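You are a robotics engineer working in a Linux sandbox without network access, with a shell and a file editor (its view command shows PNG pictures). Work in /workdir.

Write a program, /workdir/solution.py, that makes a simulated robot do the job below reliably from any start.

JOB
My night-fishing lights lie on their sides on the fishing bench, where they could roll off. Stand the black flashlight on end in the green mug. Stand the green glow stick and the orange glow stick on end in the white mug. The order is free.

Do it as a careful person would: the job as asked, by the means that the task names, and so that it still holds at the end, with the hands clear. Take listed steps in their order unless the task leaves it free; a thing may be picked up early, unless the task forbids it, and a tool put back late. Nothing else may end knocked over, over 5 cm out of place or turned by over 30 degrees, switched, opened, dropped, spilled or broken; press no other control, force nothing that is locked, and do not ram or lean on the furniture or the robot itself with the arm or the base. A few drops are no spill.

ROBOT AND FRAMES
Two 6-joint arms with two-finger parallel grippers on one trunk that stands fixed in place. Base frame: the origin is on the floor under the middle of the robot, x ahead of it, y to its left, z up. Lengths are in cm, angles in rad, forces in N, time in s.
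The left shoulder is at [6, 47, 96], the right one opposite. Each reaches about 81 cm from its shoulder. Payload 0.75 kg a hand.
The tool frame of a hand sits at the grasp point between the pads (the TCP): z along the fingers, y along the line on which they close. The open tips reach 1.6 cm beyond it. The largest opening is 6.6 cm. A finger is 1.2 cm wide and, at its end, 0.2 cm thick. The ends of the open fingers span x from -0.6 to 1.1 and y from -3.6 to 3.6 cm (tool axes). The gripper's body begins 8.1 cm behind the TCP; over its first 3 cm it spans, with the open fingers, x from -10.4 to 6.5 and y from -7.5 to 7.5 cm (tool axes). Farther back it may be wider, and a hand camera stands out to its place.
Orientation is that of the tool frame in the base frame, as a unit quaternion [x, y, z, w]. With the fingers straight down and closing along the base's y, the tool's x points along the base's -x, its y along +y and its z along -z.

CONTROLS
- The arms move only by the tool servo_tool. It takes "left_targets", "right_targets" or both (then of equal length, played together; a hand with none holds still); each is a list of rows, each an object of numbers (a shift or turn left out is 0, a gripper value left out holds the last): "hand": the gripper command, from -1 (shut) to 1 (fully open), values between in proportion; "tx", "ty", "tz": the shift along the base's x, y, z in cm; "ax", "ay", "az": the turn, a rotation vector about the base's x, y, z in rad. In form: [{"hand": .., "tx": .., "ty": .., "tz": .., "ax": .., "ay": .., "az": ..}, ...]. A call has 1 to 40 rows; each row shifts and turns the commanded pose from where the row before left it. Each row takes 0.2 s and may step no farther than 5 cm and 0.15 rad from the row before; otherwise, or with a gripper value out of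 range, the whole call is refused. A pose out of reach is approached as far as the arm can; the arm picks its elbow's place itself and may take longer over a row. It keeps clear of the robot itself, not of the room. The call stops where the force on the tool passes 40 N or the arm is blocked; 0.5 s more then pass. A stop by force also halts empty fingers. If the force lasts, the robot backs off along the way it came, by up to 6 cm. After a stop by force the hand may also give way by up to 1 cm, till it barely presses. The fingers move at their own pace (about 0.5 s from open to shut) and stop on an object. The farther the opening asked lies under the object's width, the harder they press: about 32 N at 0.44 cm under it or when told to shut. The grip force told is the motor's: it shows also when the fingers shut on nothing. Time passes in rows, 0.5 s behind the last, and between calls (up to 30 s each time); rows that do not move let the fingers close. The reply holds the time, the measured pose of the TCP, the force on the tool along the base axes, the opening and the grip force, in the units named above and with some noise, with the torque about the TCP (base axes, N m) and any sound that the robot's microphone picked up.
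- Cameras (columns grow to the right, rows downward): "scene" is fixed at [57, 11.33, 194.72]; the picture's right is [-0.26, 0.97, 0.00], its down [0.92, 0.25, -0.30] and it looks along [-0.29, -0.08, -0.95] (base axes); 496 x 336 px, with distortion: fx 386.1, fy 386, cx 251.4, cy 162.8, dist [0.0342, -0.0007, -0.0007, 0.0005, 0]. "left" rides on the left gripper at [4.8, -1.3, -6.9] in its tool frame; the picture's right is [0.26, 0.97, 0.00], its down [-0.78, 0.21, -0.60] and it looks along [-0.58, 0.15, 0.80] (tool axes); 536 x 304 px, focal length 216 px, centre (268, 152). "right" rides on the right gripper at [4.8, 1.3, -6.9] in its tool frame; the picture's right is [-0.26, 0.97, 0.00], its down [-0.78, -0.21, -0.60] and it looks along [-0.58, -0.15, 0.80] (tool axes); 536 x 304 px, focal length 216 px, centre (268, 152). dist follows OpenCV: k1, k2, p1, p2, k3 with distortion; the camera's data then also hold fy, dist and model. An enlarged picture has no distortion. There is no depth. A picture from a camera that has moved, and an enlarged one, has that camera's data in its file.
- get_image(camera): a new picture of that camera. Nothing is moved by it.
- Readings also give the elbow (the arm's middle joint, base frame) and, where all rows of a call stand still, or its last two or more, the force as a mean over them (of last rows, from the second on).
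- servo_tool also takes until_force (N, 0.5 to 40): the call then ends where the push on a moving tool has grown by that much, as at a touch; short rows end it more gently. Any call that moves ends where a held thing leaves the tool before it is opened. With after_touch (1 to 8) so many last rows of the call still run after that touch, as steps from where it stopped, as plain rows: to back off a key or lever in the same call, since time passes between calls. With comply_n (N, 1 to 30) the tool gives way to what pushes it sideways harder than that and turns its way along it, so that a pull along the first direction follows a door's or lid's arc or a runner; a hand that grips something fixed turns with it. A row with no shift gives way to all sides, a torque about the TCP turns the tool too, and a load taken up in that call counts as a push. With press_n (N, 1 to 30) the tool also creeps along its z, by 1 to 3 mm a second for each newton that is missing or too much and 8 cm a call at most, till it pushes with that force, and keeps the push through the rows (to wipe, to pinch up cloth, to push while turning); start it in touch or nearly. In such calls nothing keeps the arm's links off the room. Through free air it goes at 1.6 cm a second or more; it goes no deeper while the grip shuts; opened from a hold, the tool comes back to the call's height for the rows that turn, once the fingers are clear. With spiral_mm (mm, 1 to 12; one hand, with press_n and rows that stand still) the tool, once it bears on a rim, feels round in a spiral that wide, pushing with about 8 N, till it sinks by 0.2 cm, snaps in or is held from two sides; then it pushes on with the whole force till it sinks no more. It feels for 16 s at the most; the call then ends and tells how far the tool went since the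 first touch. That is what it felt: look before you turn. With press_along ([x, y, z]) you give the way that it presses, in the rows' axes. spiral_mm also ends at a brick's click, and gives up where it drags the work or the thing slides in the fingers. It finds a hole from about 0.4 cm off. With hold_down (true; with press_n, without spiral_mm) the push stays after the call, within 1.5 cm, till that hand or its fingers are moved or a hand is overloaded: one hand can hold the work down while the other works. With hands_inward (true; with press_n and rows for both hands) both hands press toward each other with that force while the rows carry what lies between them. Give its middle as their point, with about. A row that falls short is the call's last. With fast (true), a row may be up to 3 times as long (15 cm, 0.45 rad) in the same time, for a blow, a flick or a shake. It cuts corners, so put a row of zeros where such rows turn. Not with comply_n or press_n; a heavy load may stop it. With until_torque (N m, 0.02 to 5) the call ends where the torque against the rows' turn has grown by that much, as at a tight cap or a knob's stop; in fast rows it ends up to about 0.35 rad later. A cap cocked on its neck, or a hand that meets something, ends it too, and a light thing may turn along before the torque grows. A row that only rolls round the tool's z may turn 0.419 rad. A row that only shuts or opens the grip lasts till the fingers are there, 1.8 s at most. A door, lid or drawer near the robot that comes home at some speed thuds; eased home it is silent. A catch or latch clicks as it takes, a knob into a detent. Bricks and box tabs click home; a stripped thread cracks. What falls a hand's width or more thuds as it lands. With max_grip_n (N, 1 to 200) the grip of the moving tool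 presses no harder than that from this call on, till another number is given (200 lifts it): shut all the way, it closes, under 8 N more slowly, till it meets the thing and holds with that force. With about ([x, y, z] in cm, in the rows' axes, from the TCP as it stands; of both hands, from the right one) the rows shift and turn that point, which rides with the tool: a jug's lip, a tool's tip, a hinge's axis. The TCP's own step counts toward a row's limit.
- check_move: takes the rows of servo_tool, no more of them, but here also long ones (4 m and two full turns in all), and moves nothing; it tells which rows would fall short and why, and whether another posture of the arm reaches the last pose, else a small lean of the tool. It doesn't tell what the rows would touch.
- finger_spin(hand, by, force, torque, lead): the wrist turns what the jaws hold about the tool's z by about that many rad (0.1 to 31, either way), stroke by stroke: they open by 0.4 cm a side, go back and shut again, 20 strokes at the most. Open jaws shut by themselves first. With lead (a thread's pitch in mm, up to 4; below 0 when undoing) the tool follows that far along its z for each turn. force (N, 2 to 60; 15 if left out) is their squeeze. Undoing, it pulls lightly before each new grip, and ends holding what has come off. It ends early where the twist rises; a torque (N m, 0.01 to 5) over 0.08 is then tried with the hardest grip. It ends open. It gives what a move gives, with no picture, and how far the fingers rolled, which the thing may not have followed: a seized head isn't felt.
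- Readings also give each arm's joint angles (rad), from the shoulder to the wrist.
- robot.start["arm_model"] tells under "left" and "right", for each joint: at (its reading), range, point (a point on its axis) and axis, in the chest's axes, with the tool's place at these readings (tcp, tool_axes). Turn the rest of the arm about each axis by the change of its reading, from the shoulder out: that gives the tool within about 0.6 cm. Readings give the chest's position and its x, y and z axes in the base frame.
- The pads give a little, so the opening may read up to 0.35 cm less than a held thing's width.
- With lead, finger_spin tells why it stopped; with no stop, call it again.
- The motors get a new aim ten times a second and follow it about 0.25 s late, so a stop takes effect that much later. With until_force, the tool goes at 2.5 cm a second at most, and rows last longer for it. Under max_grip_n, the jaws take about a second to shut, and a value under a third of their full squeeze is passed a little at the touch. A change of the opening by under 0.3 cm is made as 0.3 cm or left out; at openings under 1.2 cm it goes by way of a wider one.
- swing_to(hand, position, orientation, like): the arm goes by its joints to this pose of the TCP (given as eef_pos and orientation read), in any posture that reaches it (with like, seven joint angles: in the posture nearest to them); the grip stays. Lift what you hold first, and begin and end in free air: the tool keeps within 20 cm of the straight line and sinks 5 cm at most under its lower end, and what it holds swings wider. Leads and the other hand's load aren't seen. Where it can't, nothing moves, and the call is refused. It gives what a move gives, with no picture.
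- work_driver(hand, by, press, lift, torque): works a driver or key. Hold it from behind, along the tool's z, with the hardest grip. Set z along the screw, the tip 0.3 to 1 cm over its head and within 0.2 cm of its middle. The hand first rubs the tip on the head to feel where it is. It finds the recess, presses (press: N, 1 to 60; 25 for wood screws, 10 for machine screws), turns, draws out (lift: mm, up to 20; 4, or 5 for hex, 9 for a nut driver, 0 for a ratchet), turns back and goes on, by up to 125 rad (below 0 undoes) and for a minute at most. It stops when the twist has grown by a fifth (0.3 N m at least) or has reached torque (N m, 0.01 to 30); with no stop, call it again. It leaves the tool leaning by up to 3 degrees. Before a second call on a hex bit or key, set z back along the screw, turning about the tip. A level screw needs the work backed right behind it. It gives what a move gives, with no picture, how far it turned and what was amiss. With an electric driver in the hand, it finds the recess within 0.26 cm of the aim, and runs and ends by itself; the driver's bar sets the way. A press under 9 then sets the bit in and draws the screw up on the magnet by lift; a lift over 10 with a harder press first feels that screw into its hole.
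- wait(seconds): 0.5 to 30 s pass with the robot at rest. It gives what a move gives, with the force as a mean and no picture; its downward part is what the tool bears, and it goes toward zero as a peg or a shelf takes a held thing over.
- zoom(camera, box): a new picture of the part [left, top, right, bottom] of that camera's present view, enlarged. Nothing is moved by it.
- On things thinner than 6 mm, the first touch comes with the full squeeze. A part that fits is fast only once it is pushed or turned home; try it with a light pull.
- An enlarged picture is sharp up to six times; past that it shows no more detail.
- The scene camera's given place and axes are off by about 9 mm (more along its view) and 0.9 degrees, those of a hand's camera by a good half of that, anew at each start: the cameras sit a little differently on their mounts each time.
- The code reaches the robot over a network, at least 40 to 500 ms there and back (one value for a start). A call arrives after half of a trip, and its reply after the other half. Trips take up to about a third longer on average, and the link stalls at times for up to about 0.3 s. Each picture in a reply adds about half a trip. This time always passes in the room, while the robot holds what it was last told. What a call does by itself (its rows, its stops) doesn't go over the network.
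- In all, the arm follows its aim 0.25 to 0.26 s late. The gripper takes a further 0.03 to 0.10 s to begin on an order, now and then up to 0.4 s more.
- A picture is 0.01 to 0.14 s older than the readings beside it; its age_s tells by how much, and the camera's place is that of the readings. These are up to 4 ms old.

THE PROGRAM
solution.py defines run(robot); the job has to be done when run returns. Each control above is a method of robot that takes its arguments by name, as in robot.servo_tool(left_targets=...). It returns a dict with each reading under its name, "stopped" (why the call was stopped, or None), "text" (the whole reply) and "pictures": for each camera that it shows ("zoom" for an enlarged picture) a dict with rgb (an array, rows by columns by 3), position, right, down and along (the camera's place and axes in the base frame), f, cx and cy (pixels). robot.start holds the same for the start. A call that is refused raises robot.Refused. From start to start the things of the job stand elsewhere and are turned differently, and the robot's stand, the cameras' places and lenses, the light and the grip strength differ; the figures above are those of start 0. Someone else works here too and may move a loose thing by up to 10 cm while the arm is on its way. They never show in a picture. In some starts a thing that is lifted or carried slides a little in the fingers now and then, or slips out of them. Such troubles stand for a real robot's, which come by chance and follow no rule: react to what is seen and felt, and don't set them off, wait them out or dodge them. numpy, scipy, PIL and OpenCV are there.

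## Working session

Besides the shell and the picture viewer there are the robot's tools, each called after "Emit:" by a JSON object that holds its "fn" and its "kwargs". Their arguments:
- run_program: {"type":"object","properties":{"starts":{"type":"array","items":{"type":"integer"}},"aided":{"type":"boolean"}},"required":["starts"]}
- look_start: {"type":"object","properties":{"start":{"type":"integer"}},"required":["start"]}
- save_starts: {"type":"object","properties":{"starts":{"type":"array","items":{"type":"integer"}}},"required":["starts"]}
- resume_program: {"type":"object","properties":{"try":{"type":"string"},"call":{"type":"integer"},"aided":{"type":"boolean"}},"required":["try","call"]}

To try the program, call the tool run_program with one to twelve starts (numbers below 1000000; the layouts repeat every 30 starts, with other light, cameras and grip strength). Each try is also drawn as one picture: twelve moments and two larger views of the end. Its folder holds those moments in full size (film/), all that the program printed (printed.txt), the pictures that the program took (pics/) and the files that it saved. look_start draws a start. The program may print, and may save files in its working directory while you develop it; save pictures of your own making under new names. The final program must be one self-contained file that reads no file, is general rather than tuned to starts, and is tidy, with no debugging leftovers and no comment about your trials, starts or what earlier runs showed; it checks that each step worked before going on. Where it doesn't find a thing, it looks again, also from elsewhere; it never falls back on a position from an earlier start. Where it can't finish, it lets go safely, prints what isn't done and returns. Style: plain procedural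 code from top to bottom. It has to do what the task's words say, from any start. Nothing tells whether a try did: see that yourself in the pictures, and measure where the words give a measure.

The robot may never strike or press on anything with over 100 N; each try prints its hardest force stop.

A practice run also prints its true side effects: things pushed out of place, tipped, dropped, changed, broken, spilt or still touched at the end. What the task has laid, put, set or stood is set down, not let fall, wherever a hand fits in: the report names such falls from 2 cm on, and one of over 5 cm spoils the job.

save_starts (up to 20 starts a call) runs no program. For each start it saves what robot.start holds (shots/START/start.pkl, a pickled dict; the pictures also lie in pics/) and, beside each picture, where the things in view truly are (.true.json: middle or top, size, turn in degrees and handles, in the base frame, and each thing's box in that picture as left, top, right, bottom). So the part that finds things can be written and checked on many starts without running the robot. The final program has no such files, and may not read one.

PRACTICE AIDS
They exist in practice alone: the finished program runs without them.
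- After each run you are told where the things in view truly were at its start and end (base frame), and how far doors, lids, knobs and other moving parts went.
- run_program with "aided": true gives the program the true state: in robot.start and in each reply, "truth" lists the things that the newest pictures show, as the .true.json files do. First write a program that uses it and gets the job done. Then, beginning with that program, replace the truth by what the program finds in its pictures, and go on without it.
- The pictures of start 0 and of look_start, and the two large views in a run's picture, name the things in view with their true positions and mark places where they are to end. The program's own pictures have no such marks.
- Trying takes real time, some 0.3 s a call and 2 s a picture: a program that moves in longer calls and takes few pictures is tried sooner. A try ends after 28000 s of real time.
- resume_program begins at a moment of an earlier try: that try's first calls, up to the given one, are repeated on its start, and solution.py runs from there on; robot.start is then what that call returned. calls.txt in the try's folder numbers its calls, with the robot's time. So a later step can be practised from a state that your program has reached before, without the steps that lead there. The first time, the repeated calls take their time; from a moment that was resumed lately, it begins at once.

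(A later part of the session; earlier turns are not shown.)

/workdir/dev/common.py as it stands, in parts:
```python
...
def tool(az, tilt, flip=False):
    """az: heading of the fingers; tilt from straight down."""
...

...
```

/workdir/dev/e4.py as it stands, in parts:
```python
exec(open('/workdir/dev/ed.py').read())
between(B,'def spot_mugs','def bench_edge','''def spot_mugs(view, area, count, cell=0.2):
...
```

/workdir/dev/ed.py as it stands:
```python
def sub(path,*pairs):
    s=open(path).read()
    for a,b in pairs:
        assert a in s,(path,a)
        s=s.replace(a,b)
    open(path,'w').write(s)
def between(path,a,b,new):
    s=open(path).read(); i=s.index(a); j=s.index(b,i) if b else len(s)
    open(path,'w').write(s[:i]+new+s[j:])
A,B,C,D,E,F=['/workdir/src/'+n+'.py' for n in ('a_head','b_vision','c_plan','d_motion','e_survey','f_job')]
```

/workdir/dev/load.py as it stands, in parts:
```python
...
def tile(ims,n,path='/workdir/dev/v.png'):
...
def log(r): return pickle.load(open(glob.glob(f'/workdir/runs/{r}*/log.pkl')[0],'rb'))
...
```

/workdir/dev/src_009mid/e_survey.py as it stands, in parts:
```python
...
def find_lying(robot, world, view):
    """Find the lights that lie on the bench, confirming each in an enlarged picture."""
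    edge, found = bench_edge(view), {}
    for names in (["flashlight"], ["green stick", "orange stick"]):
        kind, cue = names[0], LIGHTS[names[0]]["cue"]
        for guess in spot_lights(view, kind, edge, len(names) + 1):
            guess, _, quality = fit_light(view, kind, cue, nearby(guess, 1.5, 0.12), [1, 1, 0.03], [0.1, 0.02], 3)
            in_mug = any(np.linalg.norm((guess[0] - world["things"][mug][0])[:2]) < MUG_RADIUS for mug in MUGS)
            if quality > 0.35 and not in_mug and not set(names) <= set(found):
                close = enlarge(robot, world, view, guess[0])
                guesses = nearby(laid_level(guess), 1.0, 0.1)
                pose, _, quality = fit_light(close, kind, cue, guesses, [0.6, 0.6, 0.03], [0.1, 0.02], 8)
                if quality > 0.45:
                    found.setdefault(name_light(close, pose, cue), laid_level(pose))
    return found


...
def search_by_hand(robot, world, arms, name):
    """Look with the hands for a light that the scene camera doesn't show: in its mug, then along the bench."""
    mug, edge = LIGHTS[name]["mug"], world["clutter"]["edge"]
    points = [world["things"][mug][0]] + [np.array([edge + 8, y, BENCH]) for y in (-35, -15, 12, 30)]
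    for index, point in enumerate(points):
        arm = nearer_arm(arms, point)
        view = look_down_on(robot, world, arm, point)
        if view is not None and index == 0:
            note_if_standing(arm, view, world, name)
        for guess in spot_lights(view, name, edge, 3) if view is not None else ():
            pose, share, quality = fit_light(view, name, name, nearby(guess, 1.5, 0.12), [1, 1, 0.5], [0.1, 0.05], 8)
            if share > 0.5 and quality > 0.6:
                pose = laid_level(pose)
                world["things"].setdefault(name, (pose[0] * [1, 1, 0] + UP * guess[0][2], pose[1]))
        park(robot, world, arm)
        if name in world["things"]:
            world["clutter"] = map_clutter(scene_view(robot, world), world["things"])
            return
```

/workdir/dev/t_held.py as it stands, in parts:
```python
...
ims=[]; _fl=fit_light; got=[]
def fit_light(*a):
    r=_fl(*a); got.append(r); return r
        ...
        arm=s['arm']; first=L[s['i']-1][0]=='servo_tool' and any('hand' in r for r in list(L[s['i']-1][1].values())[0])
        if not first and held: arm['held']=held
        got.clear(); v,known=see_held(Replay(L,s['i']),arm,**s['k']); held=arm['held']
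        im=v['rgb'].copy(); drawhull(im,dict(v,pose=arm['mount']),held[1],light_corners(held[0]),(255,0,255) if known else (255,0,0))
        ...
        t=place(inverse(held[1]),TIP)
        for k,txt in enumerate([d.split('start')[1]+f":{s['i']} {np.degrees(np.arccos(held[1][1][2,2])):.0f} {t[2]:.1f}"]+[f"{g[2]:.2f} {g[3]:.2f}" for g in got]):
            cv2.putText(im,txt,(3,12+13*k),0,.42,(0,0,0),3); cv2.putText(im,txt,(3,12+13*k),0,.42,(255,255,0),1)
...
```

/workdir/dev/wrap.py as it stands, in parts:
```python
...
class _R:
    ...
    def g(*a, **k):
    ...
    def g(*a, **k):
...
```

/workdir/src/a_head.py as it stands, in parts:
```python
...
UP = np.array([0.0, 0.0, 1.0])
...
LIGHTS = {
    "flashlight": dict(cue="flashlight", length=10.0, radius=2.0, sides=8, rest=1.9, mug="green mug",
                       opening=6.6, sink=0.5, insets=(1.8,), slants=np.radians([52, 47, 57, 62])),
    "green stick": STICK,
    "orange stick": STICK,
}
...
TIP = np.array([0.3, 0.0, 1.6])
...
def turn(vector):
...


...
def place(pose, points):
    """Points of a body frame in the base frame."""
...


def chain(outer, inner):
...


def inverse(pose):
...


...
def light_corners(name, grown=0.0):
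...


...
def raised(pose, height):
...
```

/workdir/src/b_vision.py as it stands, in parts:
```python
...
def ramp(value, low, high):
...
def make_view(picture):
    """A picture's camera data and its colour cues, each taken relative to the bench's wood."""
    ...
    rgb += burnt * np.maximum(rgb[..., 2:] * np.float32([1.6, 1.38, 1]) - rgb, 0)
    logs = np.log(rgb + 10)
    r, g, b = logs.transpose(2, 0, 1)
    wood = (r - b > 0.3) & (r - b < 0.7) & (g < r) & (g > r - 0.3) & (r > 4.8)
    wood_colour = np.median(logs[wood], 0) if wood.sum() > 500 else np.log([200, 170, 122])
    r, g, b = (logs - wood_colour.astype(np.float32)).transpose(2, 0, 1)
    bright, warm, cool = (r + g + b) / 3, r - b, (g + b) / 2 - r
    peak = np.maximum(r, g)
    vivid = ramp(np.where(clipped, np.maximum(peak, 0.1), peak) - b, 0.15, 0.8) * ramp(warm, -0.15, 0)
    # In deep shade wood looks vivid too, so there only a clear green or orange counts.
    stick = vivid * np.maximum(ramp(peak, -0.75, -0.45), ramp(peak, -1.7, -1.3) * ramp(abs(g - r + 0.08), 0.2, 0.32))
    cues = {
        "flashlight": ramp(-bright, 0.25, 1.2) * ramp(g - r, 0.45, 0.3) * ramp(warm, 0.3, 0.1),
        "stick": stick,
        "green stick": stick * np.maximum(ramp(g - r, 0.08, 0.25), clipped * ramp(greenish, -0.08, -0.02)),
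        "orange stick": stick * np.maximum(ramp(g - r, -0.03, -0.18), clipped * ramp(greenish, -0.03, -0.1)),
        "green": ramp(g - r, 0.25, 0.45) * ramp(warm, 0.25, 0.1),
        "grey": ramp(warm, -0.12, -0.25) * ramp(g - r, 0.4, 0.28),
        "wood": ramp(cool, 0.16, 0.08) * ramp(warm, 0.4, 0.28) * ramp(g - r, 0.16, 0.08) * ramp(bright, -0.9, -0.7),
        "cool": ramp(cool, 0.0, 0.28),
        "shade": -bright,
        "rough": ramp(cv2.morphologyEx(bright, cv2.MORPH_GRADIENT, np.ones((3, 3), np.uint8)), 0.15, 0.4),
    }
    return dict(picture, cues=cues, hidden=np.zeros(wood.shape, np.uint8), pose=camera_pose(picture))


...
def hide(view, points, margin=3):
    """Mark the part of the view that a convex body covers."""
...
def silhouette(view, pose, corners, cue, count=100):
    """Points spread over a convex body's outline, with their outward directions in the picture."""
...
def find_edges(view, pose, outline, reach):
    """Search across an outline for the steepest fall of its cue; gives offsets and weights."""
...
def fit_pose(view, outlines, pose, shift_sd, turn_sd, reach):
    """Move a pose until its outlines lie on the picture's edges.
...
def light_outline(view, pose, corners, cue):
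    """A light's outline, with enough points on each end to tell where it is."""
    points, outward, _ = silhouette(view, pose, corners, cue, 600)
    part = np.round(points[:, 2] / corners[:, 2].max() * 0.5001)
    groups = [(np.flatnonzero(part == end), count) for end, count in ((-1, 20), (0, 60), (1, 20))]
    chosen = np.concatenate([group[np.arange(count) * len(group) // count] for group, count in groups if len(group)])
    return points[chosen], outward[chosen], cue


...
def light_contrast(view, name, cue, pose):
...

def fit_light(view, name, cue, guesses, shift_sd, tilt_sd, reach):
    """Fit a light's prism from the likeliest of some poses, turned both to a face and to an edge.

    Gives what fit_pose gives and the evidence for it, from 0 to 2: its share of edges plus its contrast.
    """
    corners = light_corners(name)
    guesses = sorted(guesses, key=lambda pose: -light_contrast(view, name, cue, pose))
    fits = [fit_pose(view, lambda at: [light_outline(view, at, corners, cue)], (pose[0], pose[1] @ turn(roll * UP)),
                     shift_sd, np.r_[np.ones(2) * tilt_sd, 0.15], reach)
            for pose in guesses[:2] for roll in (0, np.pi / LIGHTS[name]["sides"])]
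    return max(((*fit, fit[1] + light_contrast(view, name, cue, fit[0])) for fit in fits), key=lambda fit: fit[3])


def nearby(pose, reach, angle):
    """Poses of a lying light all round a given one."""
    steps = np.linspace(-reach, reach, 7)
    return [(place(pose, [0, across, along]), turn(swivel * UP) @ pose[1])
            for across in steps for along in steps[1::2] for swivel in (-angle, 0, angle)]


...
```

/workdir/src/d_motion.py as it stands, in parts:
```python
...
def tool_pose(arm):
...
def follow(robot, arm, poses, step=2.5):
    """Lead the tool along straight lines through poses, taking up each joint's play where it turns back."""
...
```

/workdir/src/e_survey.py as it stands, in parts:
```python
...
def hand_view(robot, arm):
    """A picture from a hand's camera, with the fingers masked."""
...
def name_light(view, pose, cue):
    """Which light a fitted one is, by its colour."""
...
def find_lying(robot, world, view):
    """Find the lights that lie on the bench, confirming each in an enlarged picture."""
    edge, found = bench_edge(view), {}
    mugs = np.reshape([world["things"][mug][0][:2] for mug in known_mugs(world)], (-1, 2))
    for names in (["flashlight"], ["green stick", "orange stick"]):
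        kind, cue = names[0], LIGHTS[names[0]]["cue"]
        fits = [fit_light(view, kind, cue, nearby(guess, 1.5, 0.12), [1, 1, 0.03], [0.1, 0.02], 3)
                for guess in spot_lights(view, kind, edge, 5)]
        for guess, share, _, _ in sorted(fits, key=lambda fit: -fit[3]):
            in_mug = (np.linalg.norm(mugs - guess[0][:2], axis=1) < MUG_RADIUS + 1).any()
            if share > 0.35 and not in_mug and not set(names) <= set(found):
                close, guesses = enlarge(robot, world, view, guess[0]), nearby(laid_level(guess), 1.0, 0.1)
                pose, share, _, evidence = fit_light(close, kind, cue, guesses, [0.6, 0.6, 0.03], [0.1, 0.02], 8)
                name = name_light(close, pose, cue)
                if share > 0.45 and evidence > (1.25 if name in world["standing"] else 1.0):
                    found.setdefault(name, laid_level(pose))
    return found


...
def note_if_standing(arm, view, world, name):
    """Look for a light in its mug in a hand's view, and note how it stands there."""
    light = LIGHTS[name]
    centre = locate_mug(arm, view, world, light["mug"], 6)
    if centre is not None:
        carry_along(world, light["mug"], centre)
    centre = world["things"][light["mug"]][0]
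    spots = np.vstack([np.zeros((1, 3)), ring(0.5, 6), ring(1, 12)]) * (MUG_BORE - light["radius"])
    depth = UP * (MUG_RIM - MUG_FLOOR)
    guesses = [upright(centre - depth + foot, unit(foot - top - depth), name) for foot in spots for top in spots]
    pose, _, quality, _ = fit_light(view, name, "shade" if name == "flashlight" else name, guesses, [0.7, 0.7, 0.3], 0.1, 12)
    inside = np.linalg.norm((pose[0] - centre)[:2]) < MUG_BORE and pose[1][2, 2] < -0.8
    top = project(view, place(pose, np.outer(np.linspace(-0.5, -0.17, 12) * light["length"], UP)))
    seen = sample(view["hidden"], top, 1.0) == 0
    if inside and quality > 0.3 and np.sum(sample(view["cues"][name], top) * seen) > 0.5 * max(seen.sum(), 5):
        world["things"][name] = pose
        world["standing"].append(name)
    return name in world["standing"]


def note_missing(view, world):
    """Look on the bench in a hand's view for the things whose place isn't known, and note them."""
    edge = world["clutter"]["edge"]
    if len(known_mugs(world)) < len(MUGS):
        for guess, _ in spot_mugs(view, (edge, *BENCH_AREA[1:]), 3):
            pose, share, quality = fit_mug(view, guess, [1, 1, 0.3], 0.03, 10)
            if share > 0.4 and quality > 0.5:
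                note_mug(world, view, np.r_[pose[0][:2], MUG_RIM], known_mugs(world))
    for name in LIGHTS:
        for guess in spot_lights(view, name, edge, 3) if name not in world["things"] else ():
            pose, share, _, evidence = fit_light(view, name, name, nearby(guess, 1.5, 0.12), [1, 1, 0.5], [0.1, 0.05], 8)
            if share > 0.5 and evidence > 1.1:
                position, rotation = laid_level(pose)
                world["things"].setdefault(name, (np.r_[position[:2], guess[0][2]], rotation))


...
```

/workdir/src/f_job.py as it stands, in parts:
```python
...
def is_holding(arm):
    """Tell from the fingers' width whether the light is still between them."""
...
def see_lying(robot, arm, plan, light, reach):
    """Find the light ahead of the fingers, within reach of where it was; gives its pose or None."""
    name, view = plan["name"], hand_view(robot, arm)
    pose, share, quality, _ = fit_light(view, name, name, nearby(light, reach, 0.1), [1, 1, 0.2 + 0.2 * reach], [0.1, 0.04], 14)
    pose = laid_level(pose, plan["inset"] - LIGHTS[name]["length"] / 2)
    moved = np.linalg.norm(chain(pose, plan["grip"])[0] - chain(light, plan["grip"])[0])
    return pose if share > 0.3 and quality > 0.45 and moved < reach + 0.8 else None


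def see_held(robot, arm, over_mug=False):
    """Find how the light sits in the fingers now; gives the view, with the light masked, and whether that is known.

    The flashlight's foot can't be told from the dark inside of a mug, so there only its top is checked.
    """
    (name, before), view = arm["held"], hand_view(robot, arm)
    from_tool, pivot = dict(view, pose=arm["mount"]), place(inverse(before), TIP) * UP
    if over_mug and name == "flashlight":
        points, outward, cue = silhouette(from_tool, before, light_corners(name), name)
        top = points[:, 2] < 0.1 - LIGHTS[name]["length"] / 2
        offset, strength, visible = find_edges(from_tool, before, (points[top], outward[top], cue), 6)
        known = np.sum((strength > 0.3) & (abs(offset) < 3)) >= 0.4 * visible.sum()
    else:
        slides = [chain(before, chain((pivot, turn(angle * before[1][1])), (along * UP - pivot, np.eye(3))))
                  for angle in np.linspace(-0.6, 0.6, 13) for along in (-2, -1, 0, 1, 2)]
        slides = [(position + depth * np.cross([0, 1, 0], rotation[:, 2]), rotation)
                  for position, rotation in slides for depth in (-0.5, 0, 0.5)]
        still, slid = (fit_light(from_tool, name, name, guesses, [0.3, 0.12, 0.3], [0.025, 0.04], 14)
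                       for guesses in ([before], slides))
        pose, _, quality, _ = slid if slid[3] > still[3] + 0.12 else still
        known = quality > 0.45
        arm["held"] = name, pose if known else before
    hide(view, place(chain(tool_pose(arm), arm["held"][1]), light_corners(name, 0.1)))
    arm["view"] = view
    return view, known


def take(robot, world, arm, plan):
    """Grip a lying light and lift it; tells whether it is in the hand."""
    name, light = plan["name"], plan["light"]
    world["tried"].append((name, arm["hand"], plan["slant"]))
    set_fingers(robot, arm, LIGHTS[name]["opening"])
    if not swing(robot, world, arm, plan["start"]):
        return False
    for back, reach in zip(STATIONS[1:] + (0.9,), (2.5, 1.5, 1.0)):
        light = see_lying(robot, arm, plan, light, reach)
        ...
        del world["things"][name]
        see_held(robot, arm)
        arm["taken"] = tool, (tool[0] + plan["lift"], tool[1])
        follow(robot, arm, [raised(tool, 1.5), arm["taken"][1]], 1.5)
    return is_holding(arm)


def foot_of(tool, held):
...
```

View /workdir/dev/v.png

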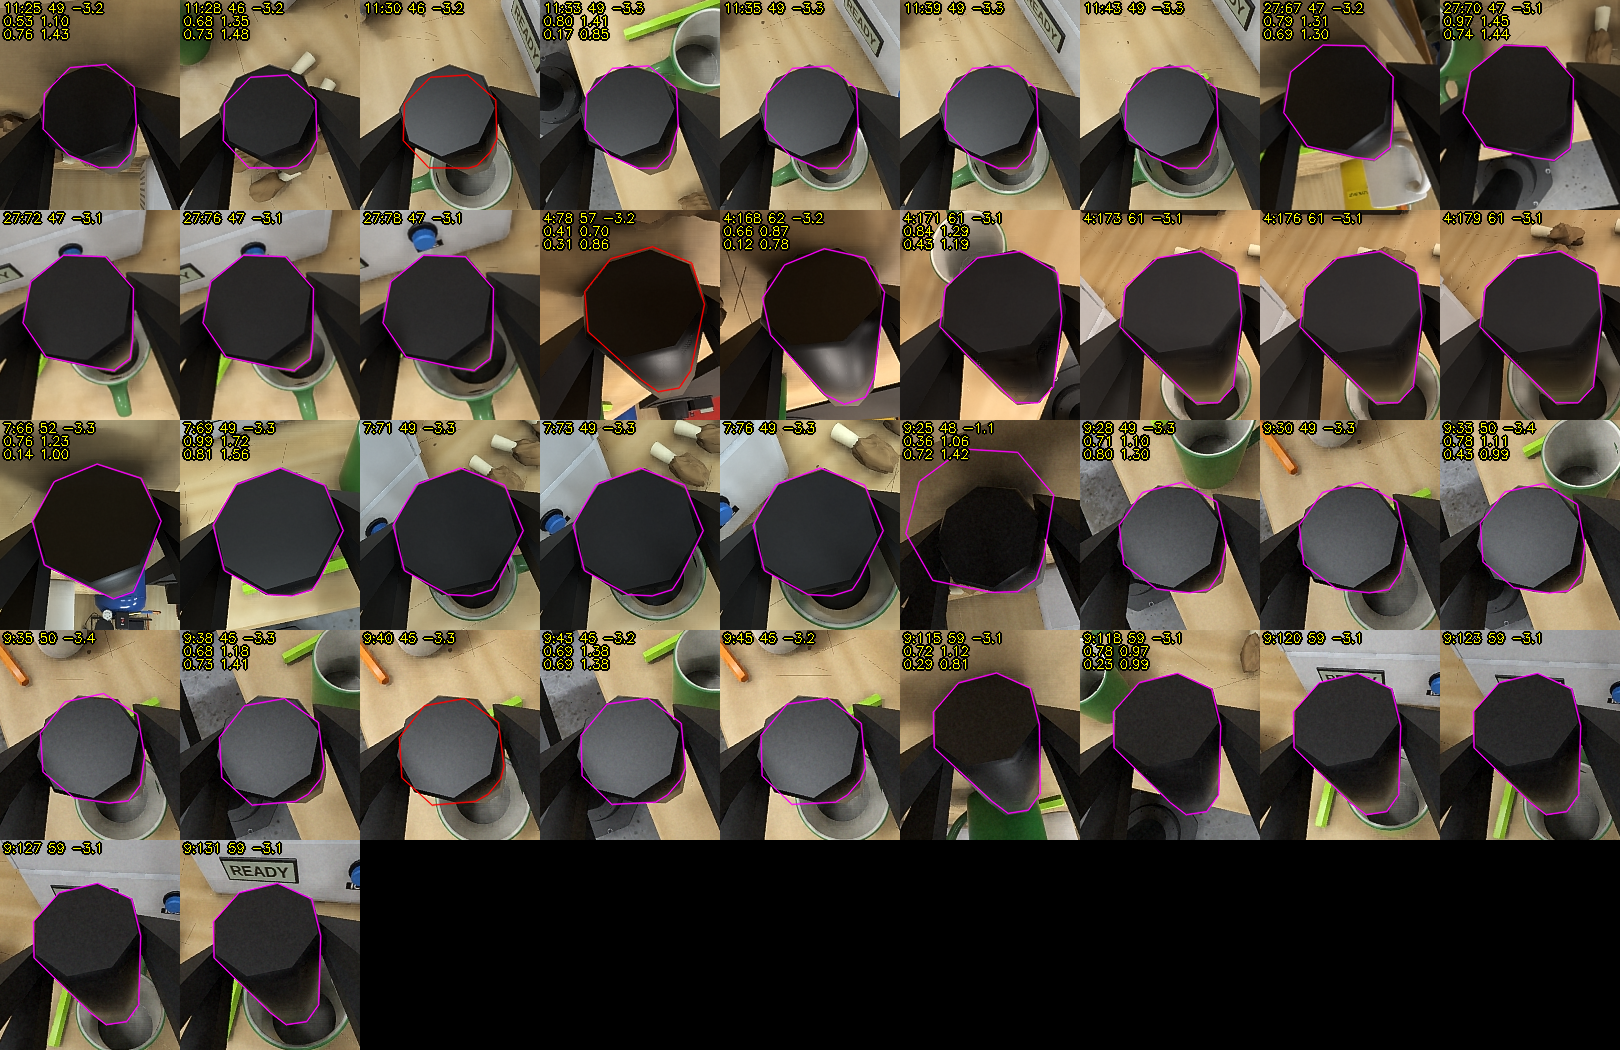

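```bash
cd /workdir && cat > /tmp/e7.py <<'EOF'
exec(open('/workdir/dev/ed.py').read())
sub(B,('''    groups = [(np.flatnonzero(part == end), count) for end, count in ((-1, 20), (0, 60), (1, 20))]
    chosen = np.concatenate([group[np.arange(count) * len(group) // count] for group, count in groups if len(group)])
''','''    groups = [group for group in (np.flatnonzero(part == end) for end in (-1, 0, 1)) if len(group)]
    counts = [max(18, len(group) // 8) for group in groups]
    chosen = np.concatenate([group[np.arange(count) * len(group) // count] for group, count in zip(groups, counts)])
'''))
sub(F,('''        see_held(robot, arm)
        arm["taken"] = tool, (tool[0] + plan["lift"], tool[1])
        follow(robot, arm, [raised(tool, 1.5), arm["taken"][1]], 1.5)
''','''        arm["taken"] = tool, (tool[0] + plan["lift"], tool[1])
        follow(robot, arm, [raised(tool, 1.5), arm["taken"][1]], 1.5)
    if is_holding(arm):
        see_held(robot, arm)
'''))
sub('/workdir/dev/t_held.py',("        if not first and held: arm['held']=held\n","        if first and '010' in d: held=arm['held']; continue\n        if held and (not first) and ('010' in d or L[s['i']-2][0]!='servo_tool' or not any('hand' in r for r in list(L[s['i']-2][1].values())[0])): arm['held']=held\n"))
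EOF
python /tmp/e7.py; python dev/t_held.py '010*' f 0 45; cp dev/v.png dev/v1.png;  python dev/t_held.py '010*' s 0 60
```

```text
31
54
```

View /workdir/dev/v1.png

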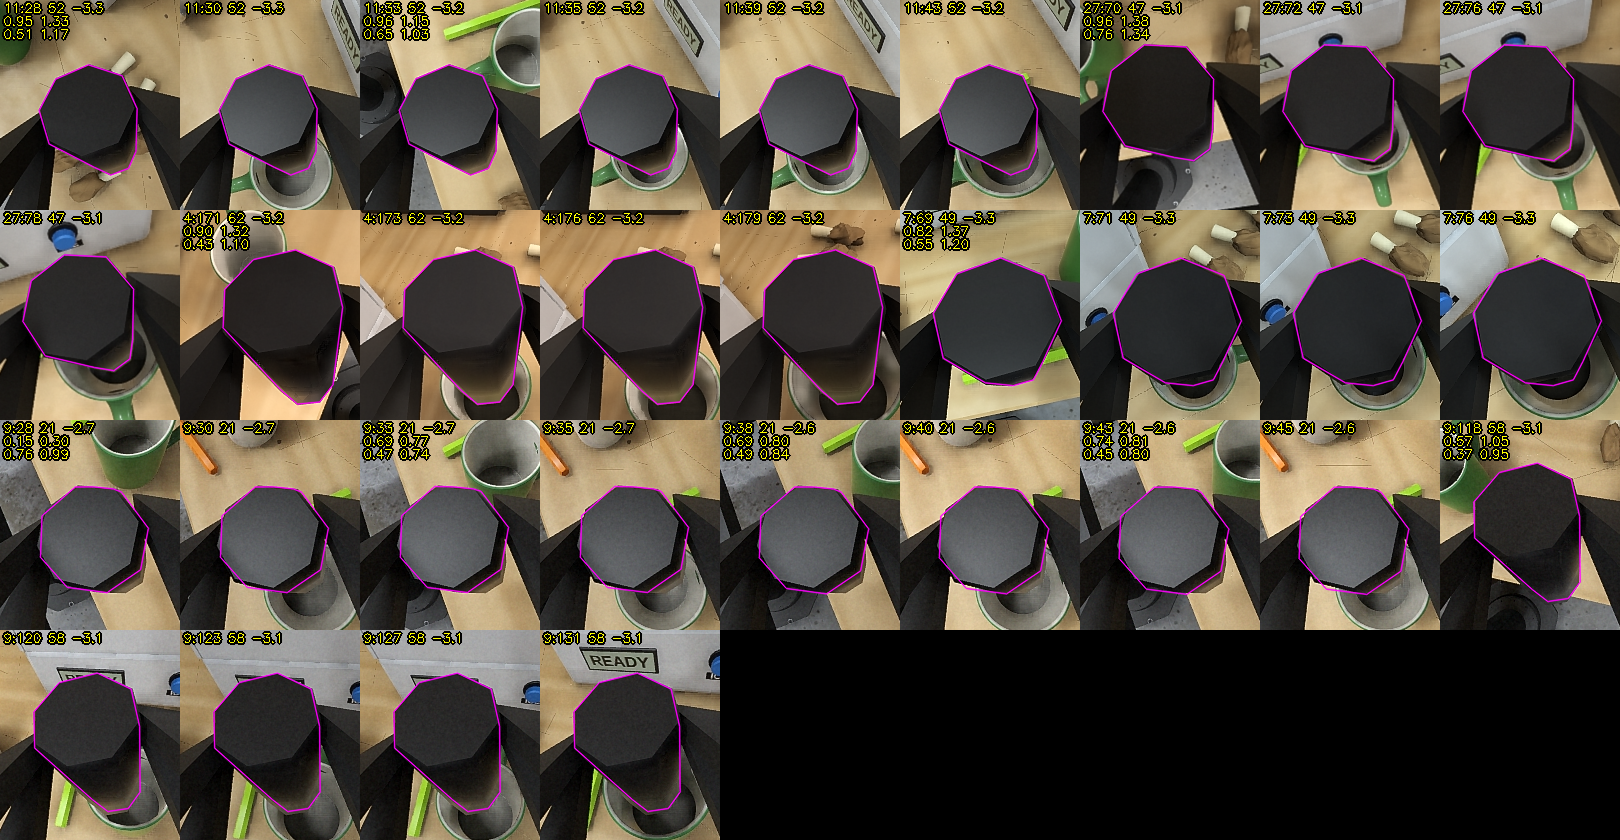

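View /workdir/dev/v.png

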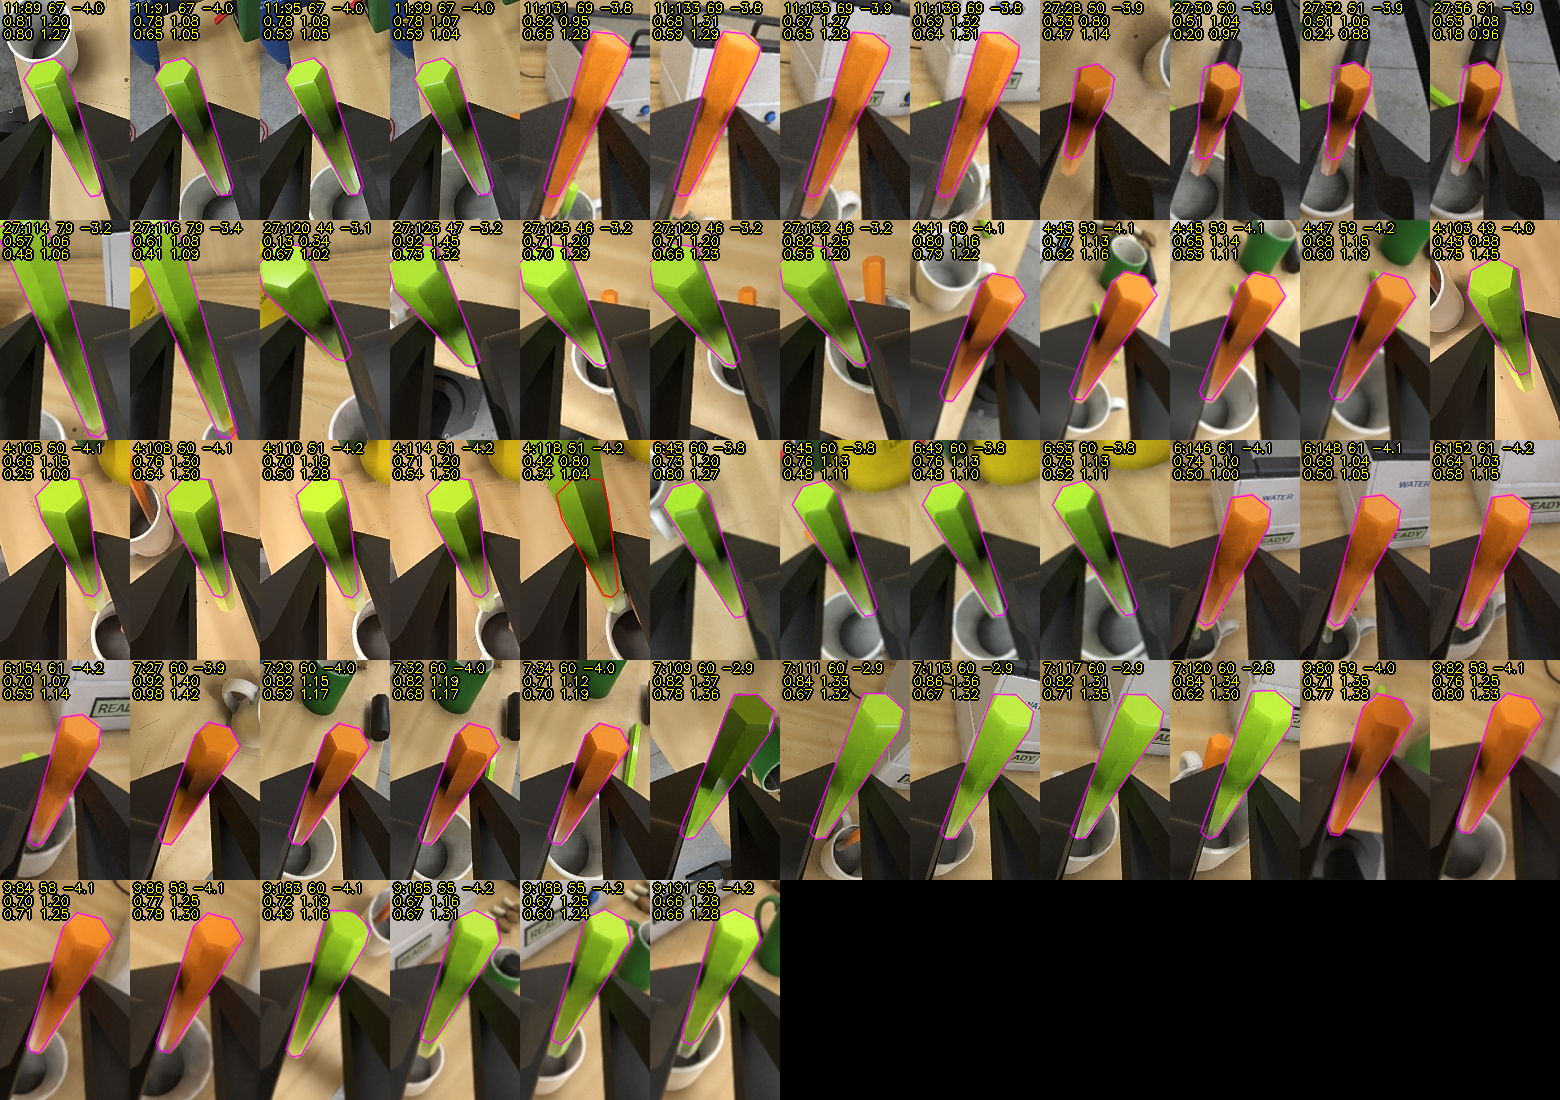

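```bash
cd /workdir && python - <<'EOF'
exec(open('/workdir/dev/load.py').read())
ims=[[],[],[],[]]
for r,i,n in (('010_start4',103,'green stick'),('010_start4',110,'green stick'),('010_start9',188,'green stick'),('010_start11',99,'green stick'),('010_start27',28,'orange stick'),('010_start27',30,'orange stick'),('010_start9',84,'orange stick'),('010_start7',32,'orange stick'),('010_start4',45,'orange stick'),('010_start6',146,'orange stick')):
    p=list(log(r)[i][2]['pictures'].values())[0]; v=make_view(p)
    rgb=cv2.GaussianBlur(p['rgb'].astype(np.float32),(0,0),.6); logs=np.log(rgb+10); R,G,Bl=logs.transpose(2,0,1)
    wood=(R-Bl>.3)&(R-Bl<.7)&(G<R)&(G>R-.3)&(R>4.8); w=np.median(logs[wood],0) if wood.sum()>500 else np.log([200,170,122]); R,G,Bl=(logs-w).transpose(2,0,1)
    x=262 if 'right' in log(r)[i][2]['pictures'] else 195
    c=lambda a: cv2.resize(a[130:215,x:x+78],None,fx=2,fy=2,interpolation=cv2.INTER_NEAREST)
    ims[0].append(c(p['rgb'])); ims[1].append(c(v['cues'][n])); ims[2].append(c(.5+(G-R)*2)); ims[3].append(c(.5+((G if n[0]=='g' else R)-Bl)*1))
tile(sum(ims,[]),10)
EOF
```

```text
(no output)
```

View /workdir/dev/v.png

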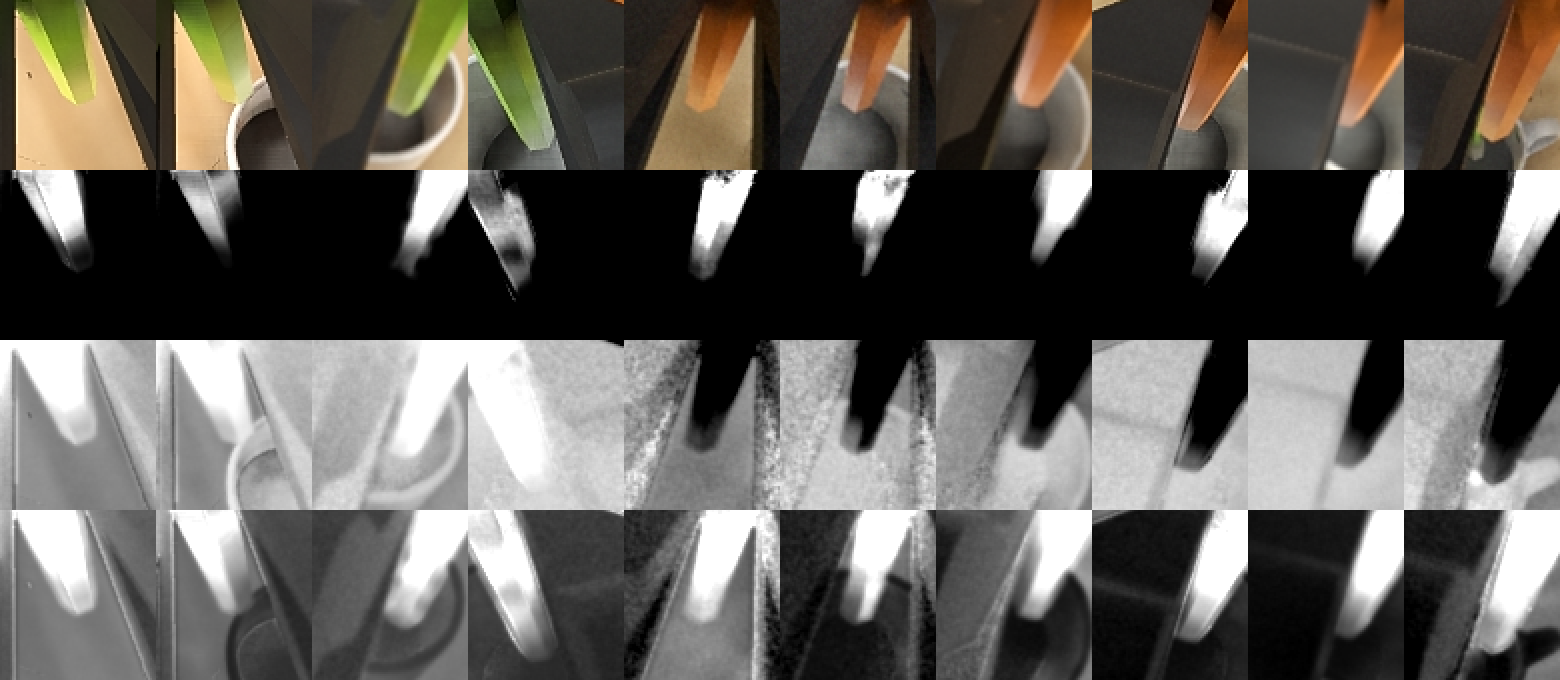

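```bash
cd /workdir && cat > /tmp/e8.py <<'EOF'
exec(open('/workdir/dev/ed.py').read())
between(B,'    vivid = ramp(','        "green": ramp','''    vivid = ramp(np.where(clipped, np.maximum(peak, 0.1), peak) - b, 0.15, 0.8)
    stick = vivid * ramp(peak, -0.75, -0.45) * ramp(warm, -0.15, 0)
    # Seen along its length a stick looks pale, and only its hue tells it from wood, mug and fingers.
    lime = ramp(g - r + 0.5 * (g - b), 0.04, 0.4) * ramp(g - r, 0.05, 0.2)
    lime *= 1 - ramp(g - r, 0.35, 0.5) * ramp(warm, 0.1, -0.05)
    cues = {
        "flashlight": ramp(-bright, 0.25, 1.2) * ramp(g - r, 0.45, 0.3) * ramp(warm, 0.3, 0.1),
        "stick": stick,
        "green stick": np.maximum(lime, stick * clipped * ramp(greenish, -0.08, -0.02)),
        "orange stick": np.maximum(ramp(r - g, 0.03, 0.25), stick * clipped * ramp(greenish, -0.03, -0.1)),
''')
between(B,'def fit_light(','def nearby(','''def fit_light(view, name, cue, guesses, shift_sd, tilt_sd, reach):
    """Fit a light's prism from the likeliest of some poses, turned both to a face and to an edge."""
    corners = light_corners(name)
    guesses = sorted(guesses, key=lambda pose: -light_contrast(view, name, cue, pose))
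    fits = [fit_pose(view, lambda at: [light_outline(view, at, corners, cue)], (pose[0], pose[1] @ turn(roll * UP)),
                     shift_sd, np.r_[np.ones(2) * tilt_sd, 0.15], reach)
            for pose in guesses[:2] for roll in (0, np.pi / LIGHTS[name]["sides"])]
    return max(fits, key=lambda fit: fit[1])


''')
sub(E,('for guess, share, _, _ in sorted(fits, key=lambda fit: -fit[3]):','for guess, share, _ in sorted(fits, key=lambda fit: -fit[1]):'),
('pose, share, _, evidence = fit_light(close','pose, share, _ = fit_light(close'),
('''                name = name_light(close, pose, cue)
''','''                name, evidence = name_light(close, pose, cue), share + light_contrast(close, kind, cue, pose)
'''),
('pose, _, quality, _ = fit_light','pose, _, quality = fit_light'),
('pose, share, _, evidence = fit_light(view','pose, share, _ = fit_light(view'),
('if share > 0.5 and evidence > 1.1:','if share > 0.5 and share + light_contrast(view, name, name, pose) > 1.1:'))
sub(F,('pose, share, quality, _ = fit_light','pose, share, quality = fit_light'))
between(F,'def see_held(','def take(','''def fit_held(view, name, before):
    """Fit a held light in the tool frame, taking the least slide that explains the picture; or give None."""
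    def fit(guesses):
        return fit_light(view, name, name, guesses, [0.3, 0.12, 0.3], [0.025, 0.04], 12)

    still, pivot = fit([before]), place(inverse(before), TIP) * UP
    fits = [(still[1] + still[2] + 0.15, still)]
    for angle in np.arange(-0.84, 0.4, 0.12) if still[2] < 0.8 else ():
        position, rotation = chain(before, chain((pivot, turn(angle * before[1][1])), (-pivot, np.eye(3))))
        slid = fit([(position + along * rotation[:, 2] + depth * np.cross([0, 1, 0], rotation[:, 2]), rotation)
                    for along in (-2, -1, 0, 1, 2) for depth in (-0.5, 0, 0.5)])
        fits.append((slid[1] + slid[2] - 0.4 * abs(angle), slid))
    pose, _, quality = max(fits, key=lambda fit: fit[0])[1]
    return pose if quality > 0.45 else None


def top_unmoved(view, name, pose):
    """Tell whether the top of a held light still shows where it was."""
    points, outward, cue = silhouette(view, pose, light_corners(name), name)
    top = points[:, 2] < 0.1 - LIGHTS[name]["length"] / 2
    offset, strength, visible = find_edges(view, pose, (points[top], outward[top], cue), 6)
    return np.sum((strength > 0.3) & (abs(offset) < 3)) >= 0.4 * visible.sum()


def see_held(robot, arm, over_mug=False):
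    """Find how the light sits in the fingers now; gives the view, with the light masked, and whether it did.

    The flashlight's foot can't be told from the dark inside of a mug, so there only its top is checked.
    """
    (name, before), view = arm["held"], hand_view(robot, arm)
    from_tool = dict(view, pose=arm["mount"])
    if over_mug and name == "flashlight":
        pose = before if top_unmoved(from_tool, name, before) else None
    else:
        pose = fit_held(from_tool, name, before)
    arm.update(held=(name, pose or before), view=view)
    hide(view, place(chain(tool_pose(arm), arm["held"][1]), light_corners(name, 0.1)))
    return view, pose is not None


''')
sub('/workdir/dev/t_held.py',('[f"{g[2]:.2f} {g[3]:.2f}" for g in got]','[f"{g[1]:.2f} {g[2]:.2f}" for g in got[:1]+sorted(got[1:],key=lambda g:-g[1]-g[2])[:1]]'))
EOF
python /tmp/e8.py; time python dev/t_held.py '010*' f 0 45; cp dev/v.png dev/v1.png;  time python dev/t_held.py '010*' s 0 60
```

```text
31
54
real	0m5.640s
user	0m5.664s
sys	0m0.160s

real	0m17.578s
user	0m17.660s
sys	0m0.112s
```

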